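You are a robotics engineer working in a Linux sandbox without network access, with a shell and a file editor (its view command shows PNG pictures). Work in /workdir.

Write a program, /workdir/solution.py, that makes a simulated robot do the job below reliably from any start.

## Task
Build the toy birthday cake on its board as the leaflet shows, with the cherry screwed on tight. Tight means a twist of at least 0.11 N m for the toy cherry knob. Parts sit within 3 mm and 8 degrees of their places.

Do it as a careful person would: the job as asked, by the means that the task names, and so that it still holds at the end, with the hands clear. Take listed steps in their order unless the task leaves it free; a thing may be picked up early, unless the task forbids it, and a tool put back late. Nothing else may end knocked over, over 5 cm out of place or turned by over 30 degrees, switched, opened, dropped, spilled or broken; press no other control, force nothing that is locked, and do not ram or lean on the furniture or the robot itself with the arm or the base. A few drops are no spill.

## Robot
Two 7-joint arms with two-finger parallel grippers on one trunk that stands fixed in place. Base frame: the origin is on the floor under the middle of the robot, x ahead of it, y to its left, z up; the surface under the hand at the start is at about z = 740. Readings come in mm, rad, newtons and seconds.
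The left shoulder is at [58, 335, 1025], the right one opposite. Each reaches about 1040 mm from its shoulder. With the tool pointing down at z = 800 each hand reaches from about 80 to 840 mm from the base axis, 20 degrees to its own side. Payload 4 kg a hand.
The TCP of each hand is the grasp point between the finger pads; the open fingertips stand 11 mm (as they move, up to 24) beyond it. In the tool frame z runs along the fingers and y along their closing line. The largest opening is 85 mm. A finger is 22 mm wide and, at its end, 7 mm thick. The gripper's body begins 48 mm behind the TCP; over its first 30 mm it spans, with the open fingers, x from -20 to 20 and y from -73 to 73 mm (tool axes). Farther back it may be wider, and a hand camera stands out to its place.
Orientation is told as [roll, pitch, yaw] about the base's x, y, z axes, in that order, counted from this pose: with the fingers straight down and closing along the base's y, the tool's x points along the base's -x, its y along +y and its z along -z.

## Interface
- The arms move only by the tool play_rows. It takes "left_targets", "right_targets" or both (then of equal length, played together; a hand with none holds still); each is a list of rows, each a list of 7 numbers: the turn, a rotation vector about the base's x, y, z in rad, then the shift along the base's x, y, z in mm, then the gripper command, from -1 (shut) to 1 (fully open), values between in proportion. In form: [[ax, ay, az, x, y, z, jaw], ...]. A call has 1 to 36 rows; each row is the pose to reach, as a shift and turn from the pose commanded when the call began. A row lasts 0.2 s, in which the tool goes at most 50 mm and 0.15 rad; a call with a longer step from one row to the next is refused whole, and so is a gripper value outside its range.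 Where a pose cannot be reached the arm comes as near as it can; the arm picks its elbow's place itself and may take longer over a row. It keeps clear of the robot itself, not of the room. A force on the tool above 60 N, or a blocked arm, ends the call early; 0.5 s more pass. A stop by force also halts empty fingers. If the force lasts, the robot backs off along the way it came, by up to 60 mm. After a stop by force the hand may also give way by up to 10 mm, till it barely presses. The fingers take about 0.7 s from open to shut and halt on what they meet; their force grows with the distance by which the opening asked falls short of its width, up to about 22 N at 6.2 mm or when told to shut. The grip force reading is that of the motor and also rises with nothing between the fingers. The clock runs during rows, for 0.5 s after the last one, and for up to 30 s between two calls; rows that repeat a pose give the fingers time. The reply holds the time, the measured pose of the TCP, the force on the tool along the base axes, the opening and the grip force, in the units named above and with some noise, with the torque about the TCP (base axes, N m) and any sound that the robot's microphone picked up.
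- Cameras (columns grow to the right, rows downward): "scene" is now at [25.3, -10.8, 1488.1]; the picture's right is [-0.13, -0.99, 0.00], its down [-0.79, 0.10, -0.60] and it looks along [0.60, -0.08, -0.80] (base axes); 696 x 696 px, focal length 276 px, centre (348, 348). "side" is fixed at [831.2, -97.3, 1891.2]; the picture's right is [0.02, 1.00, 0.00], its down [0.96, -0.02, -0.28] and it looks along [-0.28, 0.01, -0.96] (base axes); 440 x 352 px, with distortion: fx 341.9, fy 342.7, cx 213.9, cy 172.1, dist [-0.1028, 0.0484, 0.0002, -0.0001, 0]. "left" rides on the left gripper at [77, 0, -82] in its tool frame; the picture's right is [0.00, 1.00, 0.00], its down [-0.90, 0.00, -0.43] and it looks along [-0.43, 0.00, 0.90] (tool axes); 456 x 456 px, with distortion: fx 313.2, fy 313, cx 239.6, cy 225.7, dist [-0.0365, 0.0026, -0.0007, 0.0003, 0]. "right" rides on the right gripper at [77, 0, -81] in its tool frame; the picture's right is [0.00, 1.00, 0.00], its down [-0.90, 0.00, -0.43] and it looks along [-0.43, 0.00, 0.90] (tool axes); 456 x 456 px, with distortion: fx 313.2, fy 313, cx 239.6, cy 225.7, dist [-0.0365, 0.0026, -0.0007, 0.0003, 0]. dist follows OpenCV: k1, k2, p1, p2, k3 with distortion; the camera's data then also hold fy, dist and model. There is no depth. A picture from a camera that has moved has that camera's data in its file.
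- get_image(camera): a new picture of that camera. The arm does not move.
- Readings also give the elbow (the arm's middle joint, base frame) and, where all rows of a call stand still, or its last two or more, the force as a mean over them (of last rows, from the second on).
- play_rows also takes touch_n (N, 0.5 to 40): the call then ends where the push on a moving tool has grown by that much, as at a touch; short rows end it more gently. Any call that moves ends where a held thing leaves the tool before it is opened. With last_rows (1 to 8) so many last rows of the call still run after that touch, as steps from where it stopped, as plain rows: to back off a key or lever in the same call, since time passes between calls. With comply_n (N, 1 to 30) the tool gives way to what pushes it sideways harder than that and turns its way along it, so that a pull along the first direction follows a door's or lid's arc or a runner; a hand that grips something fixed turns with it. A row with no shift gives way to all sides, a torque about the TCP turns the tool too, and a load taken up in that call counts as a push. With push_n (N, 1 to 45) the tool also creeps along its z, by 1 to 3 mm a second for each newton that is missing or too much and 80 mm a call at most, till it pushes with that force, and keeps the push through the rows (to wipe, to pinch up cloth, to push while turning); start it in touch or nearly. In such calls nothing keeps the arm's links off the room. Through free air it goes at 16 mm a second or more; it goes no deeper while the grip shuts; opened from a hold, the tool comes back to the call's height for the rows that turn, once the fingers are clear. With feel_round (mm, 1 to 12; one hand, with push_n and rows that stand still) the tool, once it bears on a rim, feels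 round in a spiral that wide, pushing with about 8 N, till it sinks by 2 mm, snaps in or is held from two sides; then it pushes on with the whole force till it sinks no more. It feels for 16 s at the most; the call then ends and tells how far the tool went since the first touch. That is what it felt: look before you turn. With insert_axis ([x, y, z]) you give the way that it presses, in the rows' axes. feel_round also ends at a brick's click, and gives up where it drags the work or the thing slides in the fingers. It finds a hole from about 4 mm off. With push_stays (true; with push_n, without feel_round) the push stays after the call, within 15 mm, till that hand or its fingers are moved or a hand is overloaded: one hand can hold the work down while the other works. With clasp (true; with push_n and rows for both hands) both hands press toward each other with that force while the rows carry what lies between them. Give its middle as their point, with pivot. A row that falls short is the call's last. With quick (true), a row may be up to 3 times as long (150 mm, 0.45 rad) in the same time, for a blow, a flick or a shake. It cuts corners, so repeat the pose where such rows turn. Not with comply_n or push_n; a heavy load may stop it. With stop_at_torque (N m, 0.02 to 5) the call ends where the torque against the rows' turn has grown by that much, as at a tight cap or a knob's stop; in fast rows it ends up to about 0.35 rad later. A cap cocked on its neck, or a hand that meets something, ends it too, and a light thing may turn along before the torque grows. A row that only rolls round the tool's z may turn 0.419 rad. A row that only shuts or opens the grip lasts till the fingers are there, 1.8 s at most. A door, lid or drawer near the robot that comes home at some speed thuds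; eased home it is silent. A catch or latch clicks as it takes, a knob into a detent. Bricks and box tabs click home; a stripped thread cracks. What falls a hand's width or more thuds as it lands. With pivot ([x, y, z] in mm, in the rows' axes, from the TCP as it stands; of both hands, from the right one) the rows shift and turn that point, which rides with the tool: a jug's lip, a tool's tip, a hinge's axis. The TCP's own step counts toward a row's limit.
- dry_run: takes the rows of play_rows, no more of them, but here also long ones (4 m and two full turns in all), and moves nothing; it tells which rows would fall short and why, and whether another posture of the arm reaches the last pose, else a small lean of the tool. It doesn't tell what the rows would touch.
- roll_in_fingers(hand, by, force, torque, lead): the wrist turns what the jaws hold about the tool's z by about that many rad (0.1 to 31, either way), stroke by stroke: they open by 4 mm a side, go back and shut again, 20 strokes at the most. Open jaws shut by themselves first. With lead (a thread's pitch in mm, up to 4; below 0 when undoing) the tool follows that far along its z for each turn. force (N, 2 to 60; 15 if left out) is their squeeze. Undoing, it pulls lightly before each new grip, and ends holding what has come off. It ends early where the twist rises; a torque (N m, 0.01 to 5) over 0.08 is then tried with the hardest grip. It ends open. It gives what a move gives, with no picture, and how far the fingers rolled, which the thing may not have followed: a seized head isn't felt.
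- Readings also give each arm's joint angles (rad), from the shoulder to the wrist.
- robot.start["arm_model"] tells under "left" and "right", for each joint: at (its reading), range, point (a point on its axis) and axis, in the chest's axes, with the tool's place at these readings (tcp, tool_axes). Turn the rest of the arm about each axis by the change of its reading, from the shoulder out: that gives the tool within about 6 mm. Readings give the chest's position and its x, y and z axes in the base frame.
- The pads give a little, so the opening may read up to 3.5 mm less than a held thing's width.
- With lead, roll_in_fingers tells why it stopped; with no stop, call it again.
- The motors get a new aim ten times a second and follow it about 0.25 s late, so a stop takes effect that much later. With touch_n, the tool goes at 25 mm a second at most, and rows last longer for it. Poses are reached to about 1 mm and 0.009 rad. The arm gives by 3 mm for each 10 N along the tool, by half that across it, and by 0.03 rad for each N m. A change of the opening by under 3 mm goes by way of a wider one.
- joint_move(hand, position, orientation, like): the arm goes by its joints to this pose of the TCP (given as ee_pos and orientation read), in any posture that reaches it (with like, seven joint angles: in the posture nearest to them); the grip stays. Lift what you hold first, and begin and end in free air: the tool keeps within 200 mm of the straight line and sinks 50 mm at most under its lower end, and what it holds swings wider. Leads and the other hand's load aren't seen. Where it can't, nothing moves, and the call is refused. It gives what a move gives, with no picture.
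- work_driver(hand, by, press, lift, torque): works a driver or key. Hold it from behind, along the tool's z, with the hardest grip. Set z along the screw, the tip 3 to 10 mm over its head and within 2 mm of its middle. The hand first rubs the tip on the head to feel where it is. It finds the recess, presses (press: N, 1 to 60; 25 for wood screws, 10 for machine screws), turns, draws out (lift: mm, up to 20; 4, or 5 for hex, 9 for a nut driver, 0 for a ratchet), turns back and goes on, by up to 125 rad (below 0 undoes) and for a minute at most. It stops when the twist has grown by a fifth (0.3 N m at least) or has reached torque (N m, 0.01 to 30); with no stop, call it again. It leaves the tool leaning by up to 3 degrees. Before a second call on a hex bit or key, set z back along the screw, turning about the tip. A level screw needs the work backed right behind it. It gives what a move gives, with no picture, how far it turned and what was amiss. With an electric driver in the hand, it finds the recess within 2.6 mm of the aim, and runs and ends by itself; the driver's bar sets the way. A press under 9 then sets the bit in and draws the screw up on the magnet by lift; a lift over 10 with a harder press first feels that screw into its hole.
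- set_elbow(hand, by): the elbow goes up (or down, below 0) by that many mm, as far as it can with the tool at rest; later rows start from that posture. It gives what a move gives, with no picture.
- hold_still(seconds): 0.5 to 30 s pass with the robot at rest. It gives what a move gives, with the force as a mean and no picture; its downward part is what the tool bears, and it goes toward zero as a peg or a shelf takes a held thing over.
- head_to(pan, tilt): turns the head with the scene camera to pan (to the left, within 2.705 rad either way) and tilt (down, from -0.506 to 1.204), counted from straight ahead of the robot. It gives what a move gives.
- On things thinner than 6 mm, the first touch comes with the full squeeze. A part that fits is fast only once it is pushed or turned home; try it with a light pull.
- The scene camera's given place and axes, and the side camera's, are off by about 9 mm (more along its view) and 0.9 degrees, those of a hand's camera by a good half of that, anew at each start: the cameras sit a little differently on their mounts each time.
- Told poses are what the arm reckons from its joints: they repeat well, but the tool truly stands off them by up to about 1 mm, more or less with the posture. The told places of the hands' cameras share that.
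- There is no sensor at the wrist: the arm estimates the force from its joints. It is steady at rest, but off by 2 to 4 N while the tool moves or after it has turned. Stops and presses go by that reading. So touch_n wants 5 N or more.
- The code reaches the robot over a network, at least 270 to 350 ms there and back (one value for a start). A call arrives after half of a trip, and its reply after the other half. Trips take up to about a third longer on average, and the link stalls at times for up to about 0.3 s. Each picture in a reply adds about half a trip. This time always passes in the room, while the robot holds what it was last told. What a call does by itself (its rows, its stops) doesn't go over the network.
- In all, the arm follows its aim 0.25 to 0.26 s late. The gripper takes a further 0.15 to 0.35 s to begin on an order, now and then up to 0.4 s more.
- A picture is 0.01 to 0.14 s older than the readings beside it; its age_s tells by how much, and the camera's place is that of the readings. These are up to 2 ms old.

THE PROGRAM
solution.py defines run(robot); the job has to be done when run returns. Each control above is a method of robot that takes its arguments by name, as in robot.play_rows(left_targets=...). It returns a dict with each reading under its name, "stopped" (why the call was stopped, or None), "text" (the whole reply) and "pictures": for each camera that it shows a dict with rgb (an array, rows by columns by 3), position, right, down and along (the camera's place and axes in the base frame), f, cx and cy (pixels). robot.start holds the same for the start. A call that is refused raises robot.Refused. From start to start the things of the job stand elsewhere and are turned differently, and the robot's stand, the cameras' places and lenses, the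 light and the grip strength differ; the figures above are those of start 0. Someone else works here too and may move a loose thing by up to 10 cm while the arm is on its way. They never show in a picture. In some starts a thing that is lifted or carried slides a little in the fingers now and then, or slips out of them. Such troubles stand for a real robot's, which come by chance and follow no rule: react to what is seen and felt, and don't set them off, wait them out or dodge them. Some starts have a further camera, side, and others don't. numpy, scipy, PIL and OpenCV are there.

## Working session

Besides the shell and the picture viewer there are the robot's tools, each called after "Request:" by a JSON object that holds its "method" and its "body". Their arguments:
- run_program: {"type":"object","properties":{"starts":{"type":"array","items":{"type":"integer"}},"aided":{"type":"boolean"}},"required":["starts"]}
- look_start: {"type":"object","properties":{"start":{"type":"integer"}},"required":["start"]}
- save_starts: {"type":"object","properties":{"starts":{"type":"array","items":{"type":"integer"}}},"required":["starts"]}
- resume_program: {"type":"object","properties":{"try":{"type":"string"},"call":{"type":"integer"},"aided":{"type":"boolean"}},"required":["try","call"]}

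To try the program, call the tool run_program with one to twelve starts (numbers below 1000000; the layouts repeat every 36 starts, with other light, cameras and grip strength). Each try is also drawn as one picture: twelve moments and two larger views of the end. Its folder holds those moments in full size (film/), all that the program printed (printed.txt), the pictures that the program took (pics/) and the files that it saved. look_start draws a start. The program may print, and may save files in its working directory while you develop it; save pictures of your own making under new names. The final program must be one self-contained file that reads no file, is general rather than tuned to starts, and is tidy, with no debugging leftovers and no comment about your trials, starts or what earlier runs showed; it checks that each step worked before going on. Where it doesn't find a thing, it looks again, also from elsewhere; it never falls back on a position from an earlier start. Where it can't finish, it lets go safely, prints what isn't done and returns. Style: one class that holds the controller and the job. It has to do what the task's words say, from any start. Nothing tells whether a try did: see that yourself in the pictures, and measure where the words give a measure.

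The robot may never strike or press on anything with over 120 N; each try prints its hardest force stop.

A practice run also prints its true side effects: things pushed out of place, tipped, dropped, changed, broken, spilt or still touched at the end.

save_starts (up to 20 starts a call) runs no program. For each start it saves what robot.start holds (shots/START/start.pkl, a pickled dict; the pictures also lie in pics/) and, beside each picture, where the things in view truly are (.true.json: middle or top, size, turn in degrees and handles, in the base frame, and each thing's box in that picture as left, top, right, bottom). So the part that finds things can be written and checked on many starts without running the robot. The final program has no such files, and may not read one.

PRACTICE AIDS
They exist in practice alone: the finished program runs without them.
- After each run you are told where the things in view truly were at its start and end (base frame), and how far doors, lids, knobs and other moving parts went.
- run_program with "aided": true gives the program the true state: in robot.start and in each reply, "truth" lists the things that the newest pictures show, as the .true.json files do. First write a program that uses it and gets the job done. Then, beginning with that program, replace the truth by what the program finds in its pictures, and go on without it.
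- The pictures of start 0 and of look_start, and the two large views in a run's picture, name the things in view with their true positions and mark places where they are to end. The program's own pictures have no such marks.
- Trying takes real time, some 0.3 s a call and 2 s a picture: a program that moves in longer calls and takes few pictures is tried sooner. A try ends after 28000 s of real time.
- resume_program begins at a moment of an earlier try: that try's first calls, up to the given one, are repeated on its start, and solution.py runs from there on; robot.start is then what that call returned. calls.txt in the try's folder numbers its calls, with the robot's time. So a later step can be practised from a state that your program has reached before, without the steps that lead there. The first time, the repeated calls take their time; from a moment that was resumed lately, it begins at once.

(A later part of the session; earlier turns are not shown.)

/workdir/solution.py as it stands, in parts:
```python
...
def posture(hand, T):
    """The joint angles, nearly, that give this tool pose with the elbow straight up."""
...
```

Request:
{"method": "run_program", "body": {"starts": [13,22,5,15,34,3]}}

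```text
start 13: the program ran to its end; ended at 97 s after 32 calls; force stops 0; side effects: none; picture: runs/005_start13/film.png
truly, at the start (base frame, mm): chocolate toy slice middle [498.0, -196.0, 758.0], turned -80.0 degrees; pink toy slice middle [630.0, -184.0, 758.0], turned -100.0 degrees; chocolate toy slice middle [643.0, 461.0, 758.0], turned -73.0 degrees; pink toy slice middle [585.0, -298.0, 758.0], turned 93.0 degrees; chocolate toy slice middle [451.0, 121.0, 758.0], turned 16.0 degrees; pink toy slice middle [643.0, 297.0, 758.0], turned 29.0 degrees; six-sided toy cake core middle [468.0, -5.0, 793.0], turned 81.0 degrees; toy sponge disc middle [756.0, -457.0, 747.0], turned -10.0 degrees; toy jam disc middle [693.0, -332.0, 744.0], turned 129.0 degrees; toy cream disc middle [903.0, -355.0, 744.0], turned 104.0 degrees; toy sponge disc middle [479.0, -364.0, 747.0], turned -69.0 degrees; toy icing disc middle [745.0, -228.0, 746.0], turned -12.0 degrees; toy berry middle [562.0, 213.0, 761.0], turned 75.0 degrees; toy candle middle [747.0, 380.0, 783.0], turned -88.0 degrees; toy berry middle [585.0, 157.0, 761.0], turned -9.0 degrees; toy candle middle [750.0, 300.0, 783.0], turned -88.0 degrees
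truly, at the end (base frame, mm): chocolate toy slice middle [498.0, -196.0, 758.0], turned -80.0 degrees; pink toy slice middle [630.0, -184.0, 758.0], turned -100.0 degrees; chocolate toy slice middle [643.0, 461.0, 758.0], turned -73.0 degrees; pink toy slice middle [585.0, -298.0, 758.0], turned 93.0 degrees; chocolate toy slice middle [451.0, 121.0, 758.0], turned 16.0 degrees; pink toy slice middle [643.0, 297.0, 758.0], turned 29.0 degrees; six-sided toy cake core middle [468.0, -5.0, 793.0], turned 81.0 degrees; toy sponge disc middle [756.0, -457.0, 747.0], turned -10.0 degrees; toy jam disc middle [693.0, -332.0, 744.0], turned 129.0 degrees; toy cream disc middle [903.0, -355.0, 744.0], turned 104.0 degrees; toy sponge disc middle [479.0, -364.0, 747.0], turned -69.0 degrees; toy icing disc middle [745.0, -228.0, 746.0], turned -12.0 degrees; toy berry middle [562.0, 213.0, 761.0], turned 75.0 degrees; toy candle middle [747.0, 380.0, 783.0], turned -88.0 degrees; toy berry middle [585.0, 157.0, 761.0], turned -9.0 degrees; toy candle middle [750.0, 300.0, 783.0], turned -88.0 degrees
[0.038, 0.885]
['stopped', 'text', 'taken', 'pictures']
board [686.   8. 770.]
left 19.1 1.3 [ 540.  390. 1060.] [ 0.9 -0.5 -0.2] [-0.12  0.42  0.    1.28  0.    1.44  0.12] [-0.02  0.   -0.02 -0.    0.01 -0.   -0.01] 0.0 None
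pic 1.0
left 22.2 1.5 [ 688.  390. 1043.] [0.3 0.1 0.4] [-0.12  0.48  0.    1.32 -0.06  0.9   0.15] [-0.01  0.   -0.   -0.01 -0.    0.01  0.  ] 0.0 None
pic 1.0
left 26.1 1.8 [ 540.    0. 1040.] [-0.6 -0.5 -0.7] [ 0.6   0.69  0.    0.88  0.    1.57 -0.6 ] [-0.01  0.   -0.01 -0.    0.01  0.   -0.  ] 0.0 None
pic 0.8
left 29.8 1.7 [657.  23. 993.] [-0.  -0.1  0.3] [ 0.48  0.61  0.    1.27  0.    0.82 -0.  ] [-0.01  0.   -0.   -0.   -0.    0.01  0.01] 0.0 None
pic 1.3
left 36.4 3.5 [629. -28. 884.] [ 0.1 -0.6 -0. ] [0.71 0.93 0.   0.97 0.36 1.17 1.72] [-0.02  0.   -0.05 -0.    0.04  0.   -0.02] 0.0 None
pic 1.1
left 47.8 6.3 [683.  75. 884.] [0.2 0.2 0.3] [ 0.24  0.93  0.    0.97 -0.36  1.17 -1.72] [ 0.01 -0.    0.02  0.   -0.02  0.    0.02] 0.0 None
pic 1.2
left 50.3 1.2 [683.  75. 984.] [-0.1  0.2 -0.3] [ 0.24  0.87  0.    0.77 -0.34  1.41 -1.82] [ 0.01 -0.    0.04  0.01 -0.03  0.    0.02] 0.0 None
left 57.7 4.2 [ 330.  450. 1050.] [ 0.  -0.5  0.1] [-0.42 -0.02  0.    1.86  0.    1.29  0.42] [ 0.02  0.    0.02 -0.    0.    0.   -0.  ] 0.0 None
right 60.4 1.8 [ 540. -390. 1060.] [ 0.  -0.1 -0.5] [-0.12  0.42  0.    1.28 -0.    1.44  0.12] [-0.02  0.   -0.03 -0.    0.02  0.   -0.01] 0.0 None
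pic 0.8
right 63.5 1.6 [ 688. -390. 1043.] [ 0.2 -0.7 -0.8] [-0.12  0.48  0.    1.32 -0.06  0.9   0.15] [-0.02  0.   -0.02 -0.01  0.01  0.01  0.  ] 0.0 None
pic 1.1
right 67.5 2.6 [ 668.    0. 1043.] [ 0.4  0.7 -0.3] [ 0.6   0.69  0.    0.97  0.27  1.13 -0.68] [ 0.    0.01  0.   -0.01 -0.    0.01  0.01] 0.0 None
pic 0.7
right 71.0 1.7 [657.  -7. 993.] [ 0.4  0.4 -0. ] [ 0.5   0.63  0.    1.24  0.    0.84 -0.  ] [-0.01 -0.   -0.   -0.    0.    0.   -0.  ] 0.0 None
pic 1.1
right 77.7 3.4 [684. -59. 884.] [-0.2  0.1  0.6] [ 0.26  0.95  0.    0.92 -0.36  1.19 -1.74] [ 0.01 -0.    0.02  0.01 -0.02 -0.    0.02] 0.0 None
pic 1.4
right 89.3 5.5 [629.  43. 884.] [ 0.3  0.  -0.2] [0.73 0.95 0.   0.92 0.36 1.19 1.74] [-0.01 -0.   -0.02  0.    0.02 -0.   -0.01] 0.0 None
pic 1.2
right 91.6 1.1 [629.  43. 984.] [-0.7 -0.2  0.3] [0.73 0.9  0.   0.72 0.34 1.43 1.83] [-0.   -0.01  0.    0.01 -0.01 -0.01  0.  ] 0.0 None
right 96.8 2.9 [ 330. -450. 1050.] [-0.7 -0.1 -0.2] [-0.42 -0.02  0.    1.86 -0.    1.29  0.42] [ 0.09 -0.    0.1   0.    0.    0.    0.  ] 0.0 None

start 22: the program ran to its end; ended at 96 s after 32 calls; force stops 0; side effects: none; picture: runs/005_start22/film.png
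truly, at the start (base frame, mm): chocolate toy slice middle [547.0, 112.0, 758.0], turned 16.0 degrees; pink toy slice middle [329.0, -151.0, 758.0], turned 79.0 degrees; chocolate toy slice middle [655.0, 168.0, 758.0], turned -142.0 degrees; pink toy slice middle [440.0, -111.0, 758.0], turned 32.0 degrees; chocolate toy slice middle [641.0, 312.0, 758.0], turned -17.0 degrees; pink toy slice middle [437.0, 185.0, 758.0], turned -12.0 degrees; six-sided toy cake core middle [327.0, -292.0, 793.0], turned 126.0 degrees; toy sponge disc middle [721.0, -357.0, 747.0], turned 0.0 degrees; toy jam disc middle [367.0, -482.0, 744.0], turned -1.0 degrees; toy cream disc middle [659.0, -501.0, 744.0], turned -80.0 degrees; toy sponge disc middle [621.0, -315.0, 747.0], turned 110.0 degrees; toy icing disc middle [917.0, -364.0, 746.0], turned 118.0 degrees; toy berry middle [513.0, 192.0, 761.0], turned -109.0 degrees; toy candle middle [736.0, 248.0, 783.0], turned -88.0 degrees; toy berry middle [472.0, 19.0, 761.0], turned 153.0 degrees; toy candle middle [739.0, 168.0, 783.0], turned -88.0 degrees
truly, at the end (base frame, mm): chocolate toy slice middle [547.0, 112.0, 758.0], turned 16.0 degrees; pink toy slice middle [329.0, -151.0, 758.0], turned 79.0 degrees; chocolate toy slice middle [655.0, 168.0, 758.0], turned -142.0 degrees; pink toy slice middle [440.0, -111.0, 758.0], turned 32.0 degrees; chocolate toy slice middle [641.0, 312.0, 758.0], turned -17.0 degrees; pink toy slice middle [437.0, 185.0, 758.0], turned -12.0 degrees; six-sided toy cake core middle [327.0, -292.0, 793.0], turned 126.0 degrees; toy sponge disc middle [721.0, -357.0, 747.0], turned 0.0 degrees; toy jam disc middle [367.0, -482.0, 744.0], turned -1.0 degrees; toy cream disc middle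 [659.0, -501.0, 744.0], turned -80.0 degrees; toy sponge disc middle [621.0, -315.0, 747.0], turned 110.0 degrees; toy icing disc middle [917.0, -364.0, 746.0], turned 118.0 degrees; toy berry middle [513.0, 192.0, 761.0], turned -109.0 degrees; toy candle middle [736.0, 248.0, 783.0], turned -88.0 degrees; toy berry middle [472.0, 19.0, 761.0], turned 153.0 degrees; toy candle middle [739.0, 168.0, 783.0], turned -88.0 degrees
, 1.0]]
head pan, tilt: [-0.215, 0.862]
['stopped', 'text', 'taken', 'pictures']
board [622. -80. 770.]
left 19.9 1.5 [ 540.  390. 1060.] [ 0.  -0.3  0. ] [-0.12  0.42  0.    1.28  0.    1.44  0.12] [ 0.01 -0.    0.02  0.   -0.   -0.    0.01] 0.0 None
pic 0.8
left 23.1 1.7 [ 688.  390. 1043.] [ 0.6  0.1 -0.3] [-0.12  0.48  0.    1.32 -0.06  0.9   0.15] [-0.  0.  0. -0. -0.  0.  0.] 0.0 None
pic 1.0
left 27.1 1.8 [ 540.    0. 1040.] [-0.2 -0.2 -0.1] [ 0.6   0.69  0.    0.88  0.    1.57 -0.6 ] [-0.01 -0.   -0.01  0.    0.   -0.   -0.  ] 0.0 None
pic 0.9
left 30.9 1.8 [596. -61. 993.] [-0.5 -0.   0.3] [ 0.63  0.59  0.    1.3  -0.    0.81  0.  ] [-0.01  0.   -0.02 -0.    0.01  0.   -0.01] 0.0 None
pic 1.0
left 37.3 3.3 [ 561. -107.  884.] [-0.  -0.5  0.4] [0.87 0.91 0.   1.01 0.37 1.15 1.71] [-0.02 -0.   -0.04  0.    0.04  0.   -0.02] 0.0 None
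pic 1.1
left 48.8 6.2 [629. -13. 884.] [-0.2  0.3  0.5] [ 0.39  0.91  0.    1.01 -0.37  1.15 -1.71] [ 0.   -0.    0.01  0.   -0.01  0.    0.01] 0.0 None
pic 1.1
left 51.1 1.2 [629. -13. 984.] [ 0.3  0.5 -0.1] [ 0.39  0.84  0.    0.82 -0.34  1.39 -1.81] [ 0.01 -0.    0.03  0.   -0.02  0.    0.02] 0.0 None
left 58.5 4.4 [ 330.  450. 1050.] [0.1 0.4 0.4] [-0.42 -0.02  0.    1.86  0.    1.29  0.42] [ 0.06 -0.    0.06 -0.    0.    0.    0.  ] 0.0 None
right 61.2 1.8 [ 540. -390. 1060.] [ 0.4  0.4 -0.2] [-0.12  0.42  0.    1.28 -0.    1.44  0.12] [ 0.  0.  0. -0.  0.  0. -0.] 0.0 None
pic 0.9
right 64.4 1.8 [ 688. -390. 1043.] [ 0.1 -0.2  0.4] [-0.12  0.48  0.    1.32 -0.06  0.9   0.15] [-0.02 -0.   -0.02  0.    0.01 -0.   -0.01] 0.0 None
pic 1.3
right 68.5 2.0 [ 668.    0. 1043.] [-0.4  0.5 -0.2] [ 0.6   0.69  0.    0.97  0.27  1.13 -0.68] [ 0.    0.    0.01  0.   -0.   -0.    0.01] 0.0 None
pic 0.7
right 72.1 1.8 [592. -93. 993.] [-0.4 -0.   0.4] [ 0.42  0.41  0.    1.61 -0.    0.68  0.  ] [-0.01  0.   -0.01 -0.    0.01  0.01 -0.01] 0.0 None
pic 1.1
right 78.5 3.0 [ 615. -147.  884.] [0.4 0.3 0.4] [ 0.14  0.73  0.    1.39 -0.41  0.98 -1.59] [ 0.01 -0.    0.02  0.   -0.02  0.    0.01] 0.0 None
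pic 1.2
right 89.2 5.5 [568. -40. 884.] [0.1 0.3 0.1] [0.69 0.73 0.   1.39 0.41 0.98 1.59] [-0.02  0.   -0.02 -0.    0.02  0.   -0.01] 0.0 None
pic 1.2
right 91.5 1.1 [568. -40. 984.] [-0.5  0.6  0.9] [0.69 0.63 0.   1.23 0.36 1.21 1.7 ] [-0.01 -0.   -0.01  0.    0.01 -0.   -0.01] 0.0 None
right 96.3 2.7 [ 330. -450. 1050.] [ 0.1 -0.6  0. ] [-0.42 -0.02  0.    1.86 -0.    1.29  0.42] [ 0.13 -0.    0.14  0.    0.    0.    0.  ] 0.0 None

start 5: the program ran to its end; ended at 93 s after 32 calls; force stops 0; side effects: none; picture: runs/005_start5/film.png
truly, at the start (base frame, mm): chocolate toy slice middle [418.0, -4.0, 758.0], turned -114.0 degrees; pink toy slice middle [416.0, -118.0, 758.0], turned 67.0 degrees; chocolate toy slice middle [604.0, 256.0, 758.0], turned 8.0 degrees; pink toy slice middle [492.0, -231.0, 758.0], turned 64.0 degrees; chocolate toy slice middle [615.0, 115.0, 758.0], turned 102.0 degrees; pink toy slice middle [394.0, 112.0, 758.0], turned -84.0 degrees; six-sided toy cake core middle [459.0, -332.0, 793.0], turned -9.0 degrees; toy sponge disc middle [713.0, -366.0, 747.0], turned 87.0 degrees; toy jam disc middle [647.0, -247.0, 744.0], turned -176.0 degrees; toy cream disc middle [899.0, -415.0, 744.0], turned 158.0 degrees; toy sponge disc middle [758.0, -239.0, 747.0], turned -32.0 degrees; toy icing disc middle [758.0, -540.0, 746.0], turned -177.0 degrees; toy berry middle [643.0, 208.0, 751.0], turned -45.0 degrees; toy candle middle [725.0, 285.0, 783.0], turned -90.0 degrees; toy berry middle [775.0, 104.0, 761.0], turned 132.0 degrees; toy candle middle [725.0, 205.0, 783.0], turned -90.0 degrees
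truly, at the end (base frame, mm): chocolate toy slice middle [418.0, -4.0, 758.0], turned -114.0 degrees; pink toy slice middle [416.0, -118.0, 758.0], turned 67.0 degrees; chocolate toy slice middle [604.0, 256.0, 758.0], turned 8.0 degrees; pink toy slice middle [492.0, -231.0, 758.0], turned 64.0 degrees; chocolate toy slice middle [615.0, 115.0, 758.0], turned 102.0 degrees; pink toy slice middle [394.0, 112.0, 758.0], turned -84.0 degrees; six-sided toy cake core middle [459.0, -332.0, 793.0], turned -9.0 degrees; toy sponge disc middle [713.0, -366.0, 747.0], turned 87.0 degrees; toy jam disc middle [647.0, -247.0, 744.0], turned -176.0 degrees; toy cream disc middle [899.0, -415.0, 744.0], turned 158.0 degrees; toy sponge disc middle [758.0, -239.0, 747.0], turned -32.0 degrees; toy icing disc middle [758.0, -540.0, 746.0], turned -177.0 degrees; toy berry middle [643.0, 208.0, 751.0], turned -45.0 degrees; toy candle middle [725.0, 285.0, 783.0], turned -90.0 degrees; toy berry middle [775.0, 104.0, 761.0], turned 132.0 degrees; toy candle middle [725.0, 205.0, 783.0], turned -90.0 degrees
d pan, tilt: [-0.229, 1.052]
['stopped', 'text', 'taken', 'pictures']
board [614. -56. 770.]
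left 18.5 1.6 [ 540.  390. 1060.] [ 0.3 -0.4 -0.1] [-0.12  0.42  0.    1.28  0.    1.44  0.12] [-0.02  0.   -0.02 -0.01  0.01  0.01 -0.  ] 0.0 None
pic 1.0
left 21.7 1.8 [ 688.  390. 1043.] [ 0.2  0.2 -0.1] [-0.12  0.48  0.    1.32 -0.06  0.9   0.15] [-0.01 -0.   -0.01  0.    0.01 -0.   -0.  ] 0.0 None
pic 1.0
left 25.3 1.9 [ 540.    0. 1040.] [-0.6 -0.7  0.2] [ 0.6   0.69  0.    0.88  0.    1.57 -0.6 ] [-0.01 -0.   -0.01  0.    0.01 -0.   -0.  ] 0.0 None
pic 0.9
left 29.2 2.5 [587. -37. 993.] [ 0.1 -0.6  0.1] [ 0.61  0.54  0.    1.39 -0.    0.77  0.  ] [-0.02  0.   -0.03 -0.    0.03  0.   -0.03] 0.0 None
pic 1.3
left 35.5 3.6 [553. -85. 884.] [-0.1 -0.5  0.1] [0.86 0.86 0.   1.12 0.38 1.1  1.68] [-0. -0. -0.  0.  0. -0. -0.] 0.0 None
pic 1.1
left 46.7 5.9 [620.  11. 884.] [-0.  -0.1  0.1] [ 0.36  0.86  0.    1.12 -0.38  1.1  -1.68] [ 0.01 -0.    0.03  0.   -0.03  0.    0.02] 0.0 None
pic 1.0
left 48.9 1.1 [620.  11. 984.] [-0.1  0.5  0.2] [ 0.36  0.78  0.    0.94 -0.35  1.33 -1.78] [ 0.01 -0.    0.02  0.   -0.01 -0.    0.01] 0.0 None
left 56.2 3.8 [ 330.  450. 1050.] [0.1 0.3 0.3] [-0.42 -0.02  0.    1.86  0.    1.29  0.42] [ 0.06  0.    0.06 -0.    0.    0.    0.  ] 0.0 None
right 58.8 1.5 [ 540. -390. 1060.] [0.1 0.5 0. ] [-0.12  0.42  0.    1.28 -0.    1.44  0.12] [-0.02  0.   -0.02 -0.    0.01  0.   -0.01] 0.0 None
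pic 0.8
right 61.9 1.4 [ 688. -390. 1043.] [-0.3 -0.6  0.1] [-0.12  0.48  0.    1.32 -0.06  0.9   0.15] [-0.01 -0.   -0.01  0.    0.01 -0.    0.  ] 0.0 None
pic 1.0
right 65.8 2.0 [ 668.    0. 1043.] [ 0.2  0.4 -0.2] [ 0.6   0.69  0.    0.97  0.27  1.13 -0.68] [-0.    0.    0.   -0.   -0.    0.    0.01] 0.0 None
pic 0.8
right 69.3 1.8 [585. -70. 993.] [-0.1  0.2  0.1] [ 0.46  0.42  0.    1.6   0.    0.69 -0.  ] [-0.01  0.   -0.01 -0.    0.01  0.01 -0.01] 0.0 None
pic 1.0
right 75.5 3.1 [ 610. -123.  884.] [ 0.2 -0.1 -0.3] [ 0.18  0.74  0.    1.37 -0.41  0.98 -1.6 ] [ 0.02  0.    0.04 -0.   -0.03  0.01  0.02] 0.0 None
pic 1.2
right 86.0 6.3 [558. -19. 884.] [0.2 0.8 0.3] [0.73 0.74 0.   1.37 0.41 0.98 1.6 ] [-0.02  0.   -0.03 -0.01  0.03  0.01 -0.02] 0.0 None
pic 1.0
right 88.2 1.0 [558. -19. 984.] [ 0.3 -0.1 -0.1] [0.73 0.64 0.   1.22 0.36 1.22 1.71] [-0.01 -0.   -0.01  0.    0.01  0.   -0.01] 0.0 None
right 93.0 2.8 [ 330. -450. 1050.] [-0.5  0.2  0.2] [-0.42 -0.02  0.    1.86 -0.    1.29  0.42] [ 0.1  -0.    0.09  0.    0.    0.   -0.  ] 0.0 None

start 15: the program ran to its end; ended at 96 s after 32 calls; force stops 0; side effects: none; picture: runs/005_start15/film.png
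truly, at the start (base frame, mm): chocolate toy slice middle [478.0, 453.0, 758.0], turned 116.0 degrees; pink toy slice middle [511.0, -133.0, 758.0], turned 34.0 degrees; chocolate toy slice middle [877.0, 382.0, 758.0], turned 124.0 degrees; pink toy slice middle [620.0, -121.0, 758.0], turned 174.0 degrees; chocolate toy slice middle [505.0, 351.0, 758.0], turned -57.0 degrees; pink toy slice middle [719.0, 516.0, 758.0], turned 72.0 degrees; six-sided toy cake core middle [344.0, -255.0, 793.0], turned -57.0 degrees; toy sponge disc middle [633.0, -262.0, 747.0], turned -96.0 degrees; toy jam disc middle [555.0, -349.0, 744.0], turned -155.0 degrees; toy cream disc middle [769.0, -270.0, 744.0], turned 110.0 degrees; toy sponge disc middle [726.0, -118.0, 747.0], turned 11.0 degrees; toy icing disc middle [503.0, -252.0, 746.0], turned -4.0 degrees; toy berry middle [785.0, 259.0, 761.0], turned -68.0 degrees; toy candle middle [727.0, 368.0, 783.0], turned -91.0 degrees; toy berry middle [381.0, 115.0, 761.0], turned -62.0 degrees; toy candle middle [726.0, 288.0, 783.0], turned -91.0 degrees
truly, at the end (base frame, mm): chocolate toy slice middle [478.0, 453.0, 758.0], turned 116.0 degrees; pink toy slice middle [511.0, -133.0, 758.0], turned 34.0 degrees; chocolate toy slice middle [877.0, 382.0, 758.0], turned 124.0 degrees; pink toy slice middle [620.0, -121.0, 758.0], turned 174.0 degrees; chocolate toy slice middle [505.0, 351.0, 758.0], turned -57.0 degrees; pink toy slice middle [719.0, 516.0, 758.0], turned 72.0 degrees; six-sided toy cake core middle [344.0, -255.0, 793.0], turned -57.0 degrees; toy sponge disc middle [633.0, -262.0, 747.0], turned -96.0 degrees; toy jam disc middle [555.0, -349.0, 744.0], turned -155.0 degrees; toy cream disc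 middle [769.0, -270.0, 744.0], turned 110.0 degrees; toy sponge disc middle [726.0, -118.0, 747.0], turned 11.0 degrees; toy icing disc middle [503.0, -252.0, 746.0], turned -4.0 degrees; toy berry middle [785.0, 259.0, 761.0], turned -68.0 degrees; toy candle middle [727.0, 368.0, 783.0], turned -91.0 degrees; toy berry middle [381.0, 115.0, 761.0], turned -62.0 degrees; toy candle middle [726.0, 288.0, 783.0], turned -91.0 degrees
pan, tilt: [0.033, 1.054]
['stopped', 'text', 'taken', 'pictures']
board [646.  60. 770.]
left 20.5 1.6 [ 540.  390. 1060.] [-0.1 -0.5 -0.1] [-0.12  0.42  0.    1.28  0.    1.44  0.12] [ 0.02 -0.    0.02  0.   -0.01 -0.    0.01] 0.0 None
pic 0.8
left 23.6 1.5 [ 688.  390. 1043.] [ 0.4 -0.2 -0.7] [-0.12  0.48  0.    1.32 -0.06  0.9   0.15] [-0.   -0.    0.    0.   -0.01  0.    0.01] 0.0 None
pic 1.0
left 27.2 2.3 [ 540.    0. 1040.] [ 0.2 -0.5 -0.1] [ 0.6   0.69  0.    0.88  0.    1.57 -0.6 ] [-0. -0. -0.  0.  0. -0.  0.] 0.0 None
pic 0.9
left 31.1 1.9 [617.  74. 993.] [-0.3  0.3 -0. ] [ 0.43  0.48  0.    1.5  -0.    0.73  0.  ] [-0.02  0.   -0.03 -0.    0.01  0.   -0.01] 0.0 None
pic 1.1
left 37.3 3.1 [591.  21. 884.] [ 0.2 -0.3 -0.1] [0.69 0.79 0.   1.26 0.4  1.03 1.64] [-0.03  0.   -0.04 -0.01  0.03  0.01 -0.02] 0.0 None
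pic 1.0
left 48.2 5.4 [640. 127. 884.] [ 0.2 -0.2  0.1] [ 0.17  0.79  0.    1.26 -0.4   1.03 -1.64] [ 0.02 -0.    0.04  0.   -0.03  0.01  0.02] 0.0 None
pic 1.3
left 50.4 1.0 [640. 127. 984.] [ 0.3  0.9 -0. ] [ 0.17  0.7   0.    1.09 -0.35  1.27 -1.74] [ 0.01 -0.    0.03  0.   -0.02  0.    0.01] 0.0 None
left 57.6 3.7 [ 330.  450. 1050.] [ 0.3 -0.1  0.4] [-0.42 -0.02  0.    1.86  0.    1.29  0.42] [ 0.03 -0.    0.03 -0.    0.    0.    0.  ] 0.0 None
right 60.1 1.5 [ 540. -390. 1060.] [ 0.  -0.1 -0.6] [-0.12  0.42  0.    1.28 -0.    1.44  0.12] [ 0.02  0.    0.03  0.   -0.01  0.    0.01] 0.0 None
pic 0.8
right 63.3 1.4 [ 688. -390. 1043.] [ 0.1 -0.2 -0.4] [-0.12  0.48  0.    1.32 -0.06  0.9   0.15] [ 0.    0.    0.01 -0.01 -0.01  0.01  0.01] 0.0 None
pic 1.2
right 67.2 2.1 [ 668.    0. 1043.] [-0.2  0.4 -0.4] [ 0.6   0.69  0.    0.97  0.27  1.13 -0.68] [-0.    0.    0.   -0.   -0.    0.01  0.  ] 0.0 None
pic 0.7
right 70.7 1.7 [619.  42. 993.] [ 0.2 -0.2 -0.3] [ 0.59  0.61  0.    1.27  0.    0.82 -0.  ] [-0.01  0.   -0.01 -0.    0.01  0.   -0.01] 0.0 None
pic 1.0
right 77.1 3.2 [650.  -7. 884.] [-0.1 -0.  -0. ] [ 0.35  0.93  0.    0.97 -0.36  1.17 -1.72] [ 0.    0.    0.01 -0.   -0.01  0.01  0.  ] 0.0 None
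pic 1.4
right 88.6 6.4 [586.  90. 884.] [-0.2  0.1  0.2] [0.83 0.93 0.   0.97 0.36 1.17 1.72] [ 0.01  0.    0.02 -0.01 -0.02  0.01  0.01] 0.0 None
pic 1.0
right 90.8 0.9 [586.  90. 984.] [0.2 0.2 0.6] [0.83 0.87 0.   0.77 0.34 1.41 1.82] [-0.    0.    0.   -0.01 -0.    0.    0.  ] 0.0 None
right 95.8 2.9 [ 330. -450. 1050.] [-0.3  0.  -0.1] [-0.42 -0.02  0.    1.86 -0.    1.29  0.42] [ 0.11 -0.01  0.12  0.01  0.   -0.    0.  ] 0.0 None

start 34: the program ran to its end; ended at 98 s after 32 calls; force stops 0; side effects: none; picture: runs/005_start34/film.png
truly, at the start (base frame, mm): chocolate toy slice middle [559.0, 329.0, 758.0], turned -1.0 degrees; pink toy slice middle [410.0, 151.0, 758.0], turned -27.0 degrees; chocolate toy slice middle [541.0, 425.0, 758.0], turned 7.0 degrees; pink toy slice middle [431.0, -24.0, 758.0], turned -152.0 degrees; chocolate toy slice middle [403.0, 287.0, 758.0], turned -165.0 degrees; pink toy slice middle [522.0, 528.0, 758.0], turned -29.0 degrees; six-sided toy cake core middle [588.0, -199.0, 793.0], turned -127.0 degrees; toy sponge disc middle [589.0, -48.0, 747.0], turned 174.0 degrees; toy jam disc middle [693.0, -313.0, 744.0], turned -179.0 degrees; toy cream disc middle [472.0, -269.0, 744.0], turned 37.0 degrees; toy sponge disc middle [778.0, -227.0, 747.0], turned -38.0 degrees; toy icing disc middle [671.0, -88.0, 746.0], turned 107.0 degrees; toy berry middle [807.0, 458.0, 761.0], turned 108.0 degrees; toy candle middle [725.0, 473.0, 783.0], turned -93.0 degrees; toy berry middle [601.0, 465.0, 761.0], turned 20.0 degrees; toy candle middle [720.0, 393.0, 783.0], turned -93.0 degrees
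truly, at the end (base frame, mm): chocolate toy slice middle [559.0, 329.0, 758.0], turned -1.0 degrees; pink toy slice middle [410.0, 151.0, 758.0], turned -27.0 degrees; chocolate toy slice middle [541.0, 425.0, 758.0], turned 7.0 degrees; pink toy slice middle [431.0, -24.0, 758.0], turned -152.0 degrees; chocolate toy slice middle [403.0, 287.0, 758.0], turned -165.0 degrees; pink toy slice middle [522.0, 528.0, 758.0], turned -29.0 degrees; six-sided toy cake core middle [588.0, -199.0, 793.0], turned -127.0 degrees; toy sponge disc middle [589.0, -48.0, 747.0], turned 174.0 degrees; toy jam disc middle [693.0, -313.0, 744.0], turned -179.0 degrees; toy cream disc middle [472.0, -269.0, 744.0], turned 37.0 degrees; toy sponge disc middle [778.0, -227.0, 747.0], turned -38.0 degrees; toy icing disc middle [671.0, -88.0, 746.0], turned 107.0 degrees; toy berry middle [807.0, 458.0, 761.0], turned 108.0 degrees; toy candle middle [725.0, 473.0, 783.0], turned -93.0 degrees; toy berry middle [601.0, 465.0, 761.0], turned 20.0 degrees; toy candle middle [720.0, 393.0, 783.0], turned -93.0 degrees
[0.197, 0.962]
['stopped', 'text', 'taken', 'pictures']
board [622. 148. 770.]
left 21.4 1.7 [ 540.  390. 1060.] [0.4 0.2 0.2] [-0.12  0.42  0.    1.28  0.    1.44  0.12] [ 0.    0.01  0.01 -0.01 -0.    0.01  0.01] 0.0 None
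pic 0.9
left 24.5 1.4 [ 688.  390. 1043.] [ 0.3  0.2 -0.9] [-0.12  0.48  0.    1.32 -0.06  0.9   0.15] [-0.01  0.   -0.02 -0.    0.01 -0.    0.  ] 0.0 None
pic 1.1
left 28.3 1.9 [ 540.    0. 1040.] [ 0.  -0.1 -0.2] [ 0.6   0.69  0.    0.88  0.    1.57 -0.6 ] [-0.01  0.   -0.02 -0.    0.01  0.   -0.  ] 0.0 None
pic 0.9
left 32.5 2.1 [591. 158. 993.] [-0.3 -0.3 -0.1] [ 0.31  0.36  0.    1.69 -0.    0.66  0.  ] [-0.02  0.   -0.02 -0.    0.01  0.   -0.01] 0.0 None
pic 1.0
left 38.6 3.1 [572. 103. 884.] [0.1 0.2 0.2] [0.6  0.68 0.   1.48 0.43 0.94 1.56] [-0.03  0.   -0.04 -0.    0.02  0.01 -0.01] 0.0 None
pic 1.2
left 49.0 5.7 [608. 214. 884.] [ 0.1  0.1 -0.5] [ 0.02  0.68  0.    1.48 -0.43  0.94 -1.56] [ 0.02 -0.    0.04  0.   -0.03  0.    0.02] 0.0 None
pic 1.3
left 51.4 1.1 [608. 214. 984.] [ 0.3 -0.   0.4] [ 0.02  0.58  0.    1.33 -0.37  1.18 -1.67] [ 0.02 -0.    0.04  0.   -0.03  0.01  0.02] 0.0 None
left 58.4 3.5 [ 330.  450. 1050.] [ 0.  -0.2  0.3] [-0.42 -0.02  0.    1.86  0.    1.29  0.42] [ 0.02 -0.    0.02 -0.   -0.    0.    0.01] 0.0 None
right 61.0 1.7 [ 540. -390. 1060.] [ 0.8  1.1 -0.3] [-0.12  0.42  0.    1.28 -0.    1.44  0.12] [ 0.02  0.    0.03 -0.   -0.01  0.    0.01] 0.0 None
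pic 0.8
right 64.1 1.6 [ 688. -390. 1043.] [-0.1 -0.2 -0.2] [-0.12  0.48  0.    1.32 -0.06  0.9   0.15] [-0.    0.    0.   -0.01 -0.01  0.01  0.01] 0.0 None
pic 1.1
right 68.1 2.0 [ 668.    0. 1043.] [ 0.1 -0.1 -0.5] [ 0.6   0.69  0.    0.97  0.27  1.13 -0.68] [ 0.    0.    0.01 -0.01 -0.01  0.01  0.01] 0.0 None
pic 0.7
right 71.6 1.8 [597. 127. 993.] [-0.1  0.1  0.1] [ 0.7   0.69  0.    1.12 -0.    0.89  0.  ] [-0.01  0.   -0.03 -0.    0.03  0.   -0.02] 0.0 None
pic 1.0
right 78.3 3.5 [634.  82. 884.] [-0.6 -0.3 -0.1] [ 0.48  1.03  0.    0.75 -0.35  1.27 -1.78] [ 0.01 -0.    0.02  0.   -0.02  0.    0.01] 0.0 None
pic 1.3
right 90.1 6.1 [559. 171. 884.] [ 0.1 -0.6  0.1] [0.93 1.03 0.   0.75 0.35 1.27 1.78] [-0.01 -0.   -0.03  0.    0.02  0.   -0.01] 0.0 None
pic 1.1
right 92.5 1.1 [559. 171. 984.] [-0.4  0.1 -0. ] [0.93 1.   0.   0.49 0.33 1.54 1.88] [-0.01 -0.   -0.04  0.    0.03  0.   -0.01] 0.5 None
right 97.7 3.1 [ 330. -450. 1050.] [-0.2  0.1  0.2] [-0.42 -0.02  0.    1.86 -0.    1.29  0.42] [ 0.11 -0.01  0.11  0.    0.   -0.    0.01] 0.0 None

start 3: the program ran to its end; ended at 96 s after 32 calls; force stops 0; side effects: none; picture: runs/005_start3/film.png
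truly, at the start (base frame, mm): chocolate toy slice middle [375.0, 107.0, 758.0], turned -66.0 degrees; pink toy slice middle [317.0, -70.0, 758.0], turned -119.0 degrees; chocolate toy slice middle [475.0, 370.0, 758.0], turned -115.0 degrees; pink toy slice middle [726.0, -161.0, 758.0], turned -42.0 degrees; chocolate toy slice middle [810.0, 416.0, 758.0], turned -35.0 degrees; pink toy slice middle [816.0, 309.0, 758.0], turned -85.0 degrees; six-sided toy cake core middle [575.0, -217.0, 793.0], turned -65.0 degrees; toy sponge disc middle [494.0, -353.0, 747.0], turned -141.0 degrees; toy jam disc middle [805.0, -289.0, 744.0], turned -56.0 degrees; toy cream disc middle [596.0, -311.0, 744.0], turned 170.0 degrees; toy sponge disc middle [476.0, -110.0, 747.0], turned 9.0 degrees; toy icing disc middle [705.0, -286.0, 746.0], turned -7.0 degrees; toy berry middle [630.0, 223.0, 761.0], turned 82.0 degrees; toy candle middle [731.0, 427.0, 783.0], turned -92.0 degrees; toy berry middle [578.0, 197.0, 761.0], turned 88.0 degrees; toy candle middle [729.0, 347.0, 783.0], turned -92.0 degrees
truly, at the end (base frame, mm): chocolate toy slice middle [375.0, 107.0, 758.0], turned -66.0 degrees; pink toy slice middle [317.0, -70.0, 758.0], turned -119.0 degrees; chocolate toy slice middle [475.0, 370.0, 758.0], turned -115.0 degrees; pink toy slice middle [726.0, -161.0, 758.0], turned -42.0 degrees; chocolate toy slice middle [810.0, 416.0, 758.0], turned -35.0 degrees; pink toy slice middle [816.0, 309.0, 758.0], turned -85.0 degrees; six-sided toy cake core middle [575.0, -217.0, 793.0], turned -65.0 degrees; toy sponge disc middle [494.0, -353.0, 747.0], turned -141.0 degrees; toy jam disc middle [805.0, -289.0, 744.0], turned -56.0 degrees; toy cream disc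 middle [596.0, -311.0, 744.0], turned 170.0 degrees; toy sponge disc middle [476.0, -110.0, 747.0], turned 9.0 degrees; toy icing disc middle [705.0, -286.0, 746.0], turned -7.0 degrees; toy berry middle [630.0, 223.0, 761.0], turned 82.0 degrees; toy candle middle [731.0, 427.0, 783.0], turned -92.0 degrees; toy berry middle [578.0, 197.0, 761.0], turned 88.0 degrees; toy candle middle [729.0, 347.0, 783.0], turned -92.0 degrees
.07, 1.087]
['stopped', 'text', 'taken', 'pictures']
board [594.  60. 770.]
left 21.2 1.6 [ 540.  390. 1060.] [-0.3  0.4 -0.2] [-0.12  0.42  0.    1.28  0.    1.44  0.12] [ 0.01  0.    0.02 -0.   -0.01  0.01  0.01] 0.0 None
pic 0.8
left 24.3 1.6 [ 688.  390. 1043.] [ 0.7 -0.1 -0.8] [-0.12  0.48  0.    1.32 -0.06  0.9   0.15] [-0.01  0.01 -0.   -0.01 -0.    0.01  0.  ] 0.0 None
pic 1.2
left 28.0 2.2 [ 540.    0. 1040.] [-0.2 -0.5  0.3] [ 0.6   0.69  0.    0.88  0.    1.57 -0.6 ] [-0.   -0.   -0.01  0.    0.01 -0.   -0.  ] 0.0 None
pic 1.0
left 32.3 2.3 [565.  75. 993.] [-0.2 -0.1  0.1] [ 0.47  0.38  0.    1.66 -0.    0.66  0.  ] [-0.01 -0.   -0.01 -0.    0.01  0.   -0.  ] 0.0 None
pic 1.2
left 38.4 3.6 [538.  23. 884.] [ 0.2 -0.6  0.1] [0.75 0.7  0.   1.45 0.42 0.95 1.57] [-0.03 -0.   -0.04 -0.    0.03  0.01 -0.02] 0.0 None
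pic 1.1
left 48.9 5.3 [590. 127. 884.] [-0.1 -0.  -0.1] [ 0.18  0.7   0.    1.45 -0.42  0.95 -1.57] [ 0.01  0.    0.02 -0.   -0.01  0.01  0.01] 0.0 None
pic 1.3
left 51.2 1.0 [590. 127. 984.] [ 0.1 -0.3  0.7] [ 0.18  0.59  0.    1.3  -0.37  1.19 -1.68] [ 0.   -0.    0.02  0.   -0.02  0.    0.02] 0.0 None
left 58.4 3.4 [ 330.  450. 1050.] [ 0.5 -0.1  0.2] [-0.42 -0.02  0.    1.86  0.    1.29  0.42] [ 0.06 -0.    0.06  0.    0.   -0.   -0.  ] 0.0 None
right 60.9 1.6 [ 540. -390. 1060.] [ 0.2  0.  -0.3] [-0.12  0.42  0.    1.28 -0.    1.44  0.12] [-0.01  0.   -0.01 -0.    0.    0.   -0.  ] 0.0 None
pic 0.9
right 64.0 1.5 [ 688. -390. 1043.] [ 0.5 -0.4 -0.5] [-0.12  0.48  0.    1.32 -0.06  0.9   0.15] [-0.02  0.01 -0.03 -0.01  0.02  0.01 -0.01] 0.0 None
pic 1.1
right 68.0 2.1 [ 668.    0. 1043.] [-0.1  0.2  0.4] [ 0.6   0.69  0.    0.97  0.27  1.13 -0.68] [ 0.   -0.    0.01  0.   -0.01 -0.    0.01] 0.0 None
pic 0.7
right 71.5 1.8 [568.  41. 993.] [ 0.3 -0.2 -0. ] [ 0.63  0.51  0.    1.44  0.    0.75 -0.  ] [-0.01 -0.   -0.02  0.    0.02 -0.   -0.02] 0.0 None
pic 0.9
right 77.9 3.7 [601.  -7. 884.] [ 0.1 -0.2  0.2] [ 0.38  0.83  0.    1.19 -0.39  1.07 -1.66] [ 0.02 -0.    0.04  0.01 -0.03  0.    0.02] 0.0 None
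pic 1.3
right 88.9 5.8 [533.  87. 884.] [-0.4 -0.3  0.4] [0.89 0.83 0.   1.19 0.39 1.07 1.66] [-0.02 -0.   -0.04 -0.    0.03  0.01 -0.02] 0.0 None
pic 1.1
right 91.2 1.2 [533.  87. 984.] [ 0.7 -0.2  0.3] [0.89 0.74 0.   1.02 0.35 1.3  1.76] [-0.02  0.   -0.03 -0.    0.02  0.01 -0.01] 0.0 None
right 96.1 3.1 [ 330. -450. 1050.] [0.  0.1 0.2] [-0.42 -0.02  0.    1.86 -0.    1.29  0.42] [ 0.11 -0.01  0.11  0.01  0.   -0.   -0.  ] 0.0 None
```

```bash
cd /workdir; ls runs; grep -v -E '^(left_|right_|chest|head)' runs/*_start13/printed.txt | cut -c1-170 | head -30; grep -h -E 'refused|board' runs/*/printed.txt
```

```text
003_start0
004_start0
005_start13
005_start15
005_start22
005_start3
005_start34
005_start5
left 7.5 4.0 [ 330.  450. 1050.] [0.1 0.  0.5] [-0.42 -0.02  0.    1.86  0.    1.29  0.42] [-0.2   0.   -0.19 -0.01 -0.    0.    0.01] 0.0 None
right 14.6 4.2 [ 330. -450. 1050.] [-0.2 -0.1  0.1] [-0.42 -0.02  0.    1.86 -0.    1.29  0.42] [-0.09  0.   -0.08 -0.    0.    0.    0.01] 0.0 None
clock: 14.6
['stopped', 'text', 'taken', 'pictures']
board [686.   8. 770.]
left 19.1 1.3 [ 540.  390. 1060.] [ 0.9 -0.5 -0.2] [-0.12  0.42  0.    1.28  0.    1.44  0.12] [-0.02  0.   -0.02 -0.    0.01 -0.   -0.01] 0.0 None
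pic 1.0
left 22.2 1.5 [ 688.  390. 1043.] [0.3 0.1 0.4] [-0.12  0.48  0.    1.32 -0.06  0.9   0.15] [-0.01  0.   -0.   -0.01 -0.    0.01  0.  ] 0.0 None
pic 1.0
left 26.1 1.8 [ 540.    0. 1040.] [-0.6 -0.5 -0.7] [ 0.6   0.69  0.    0.88  0.    1.57 -0.6 ] [-0.01  0.   -0.01 -0.    0.01  0.   -0.  ] 0.0 None
pic 0.8
left 29.8 1.7 [657.  23. 993.] [-0.  -0.1  0.3] [ 0.48  0.61  0.    1.27  0.    0.82 -0.  ] [-0.01  0.   -0.   -0.   -0.    0.01  0.01] 0.0 None
pic 1.3
left 36.4 3.5 [629. -28. 884.] [ 0.1 -0.6 -0. ] [0.71 0.93 0.   0.97 0.36 1.17 1.72] [-0.02  0.   -0.05 -0.    0.04  0.   -0.02] 0.0 None
pic 1.1
left 47.8 6.3 [683.  75. 884.] [0.2 0.2 0.3] [ 0.24  0.93  0.    0.97 -0.36  1.17 -1.72] [ 0.01 -0.    0.02  0.   -0.02  0.    0.02] 0.0 None
pic 1.2
left 50.3 1.2 [683.  75. 984.] [-0.1  0.2 -0.3] [ 0.24  0.87  0.    0.77 -0.34  1.41 -1.82] [ 0.01 -0.    0.04  0.01 -0.03  0.    0.02] 0.0 None
left 57.7 4.2 [ 330.  450. 1050.] [ 0.  -0.5  0.1] [-0.42 -0.02  0.    1.86  0.    1.29  0.42] [ 0.02  0.    0.02 -0.    0.    0.   -0.  ] 0.0 None
right 60.4 1.8 [ 540. -390. 1060.] [ 0.  -0.1 -0.5] [-0.12  0.42  0.    1.28 -0.    1.44  0.12] [-0.02  0.   -0.03 -0.    0.02  0.   -0.01] 0.0 None
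pic 0.8
right 63.5 1.6 [ 688. -390. 1043.] [ 0.2 -0.7 -0.8] [-0.12  0.48  0.    1.32 -0.06  0.9   0.15] [-0.02  0.   -0.02 -0.01  0.01  0.01  0.  ] 0.0 None
pic 1.1
right 67.5 2.6 [ 668.    0. 1043.] [ 0.4  0.7 -0.3] [ 0.6   0.69  0.    0.97  0.27  1.13 -0.68] [ 0.    0.01  0.   -0.01 -0.    0.01  0.01] 0.0 None
pic 0.7
right 71.0 1.7 [657.  -7. 993.] [ 0.4  0.4 -0. ] [ 0.5   0.63  0.    1.24  0.    0.84 -0.  ] [-0.01 -0.   -0.   -0.    0.    0.   -0.  ] 0.0 None
pic 1.1
right 77.7 3.4 [684. -59. 884.] [-0.2  0.1  0.6] [ 0.26  0.95  0.    0.92 -0.36  1.19 -1.74] [ 0.01 -0.    0.02  0.01 -0.02 -0.    0.02] 0.0 None
pic 1.4
right 89.3 5.5 [629.  43. 884.] [ 0.3  0.  -0.2] [0.73 0.95 0.   0.92 0.36 1.19 1.74] [-0.01 -0.   -0.02  0.    0.02 -0.   -0.01] 0.0 None
board [686.   8. 770.]
board [646.  60. 770.]
board [622. -80. 770.]
board [594.  60. 770.]
board [622. 148. 770.]
board [614. -56. 770.]
```

```bash
cd /workdir
python3 - <<'E'
import cv2,glob,numpy as np
rows=[]
for s in(13,22,5):
    fs=sorted(glob.glob(f'runs/005_start{s}/pics/*_[lr]*.png'))[2:]
    ims=[cv2.resize(cv2.imread(f),None,fx=.6,fy=.6,interpolation=cv2.INTER_AREA) for f in fs]
    rows+=[np.hstack(ims[:5]),np.hstack(ims[6:11])]
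cv2.imwrite('v/a.png',np.vstack(rows[:5]))
E
```

```text
(no output)
```

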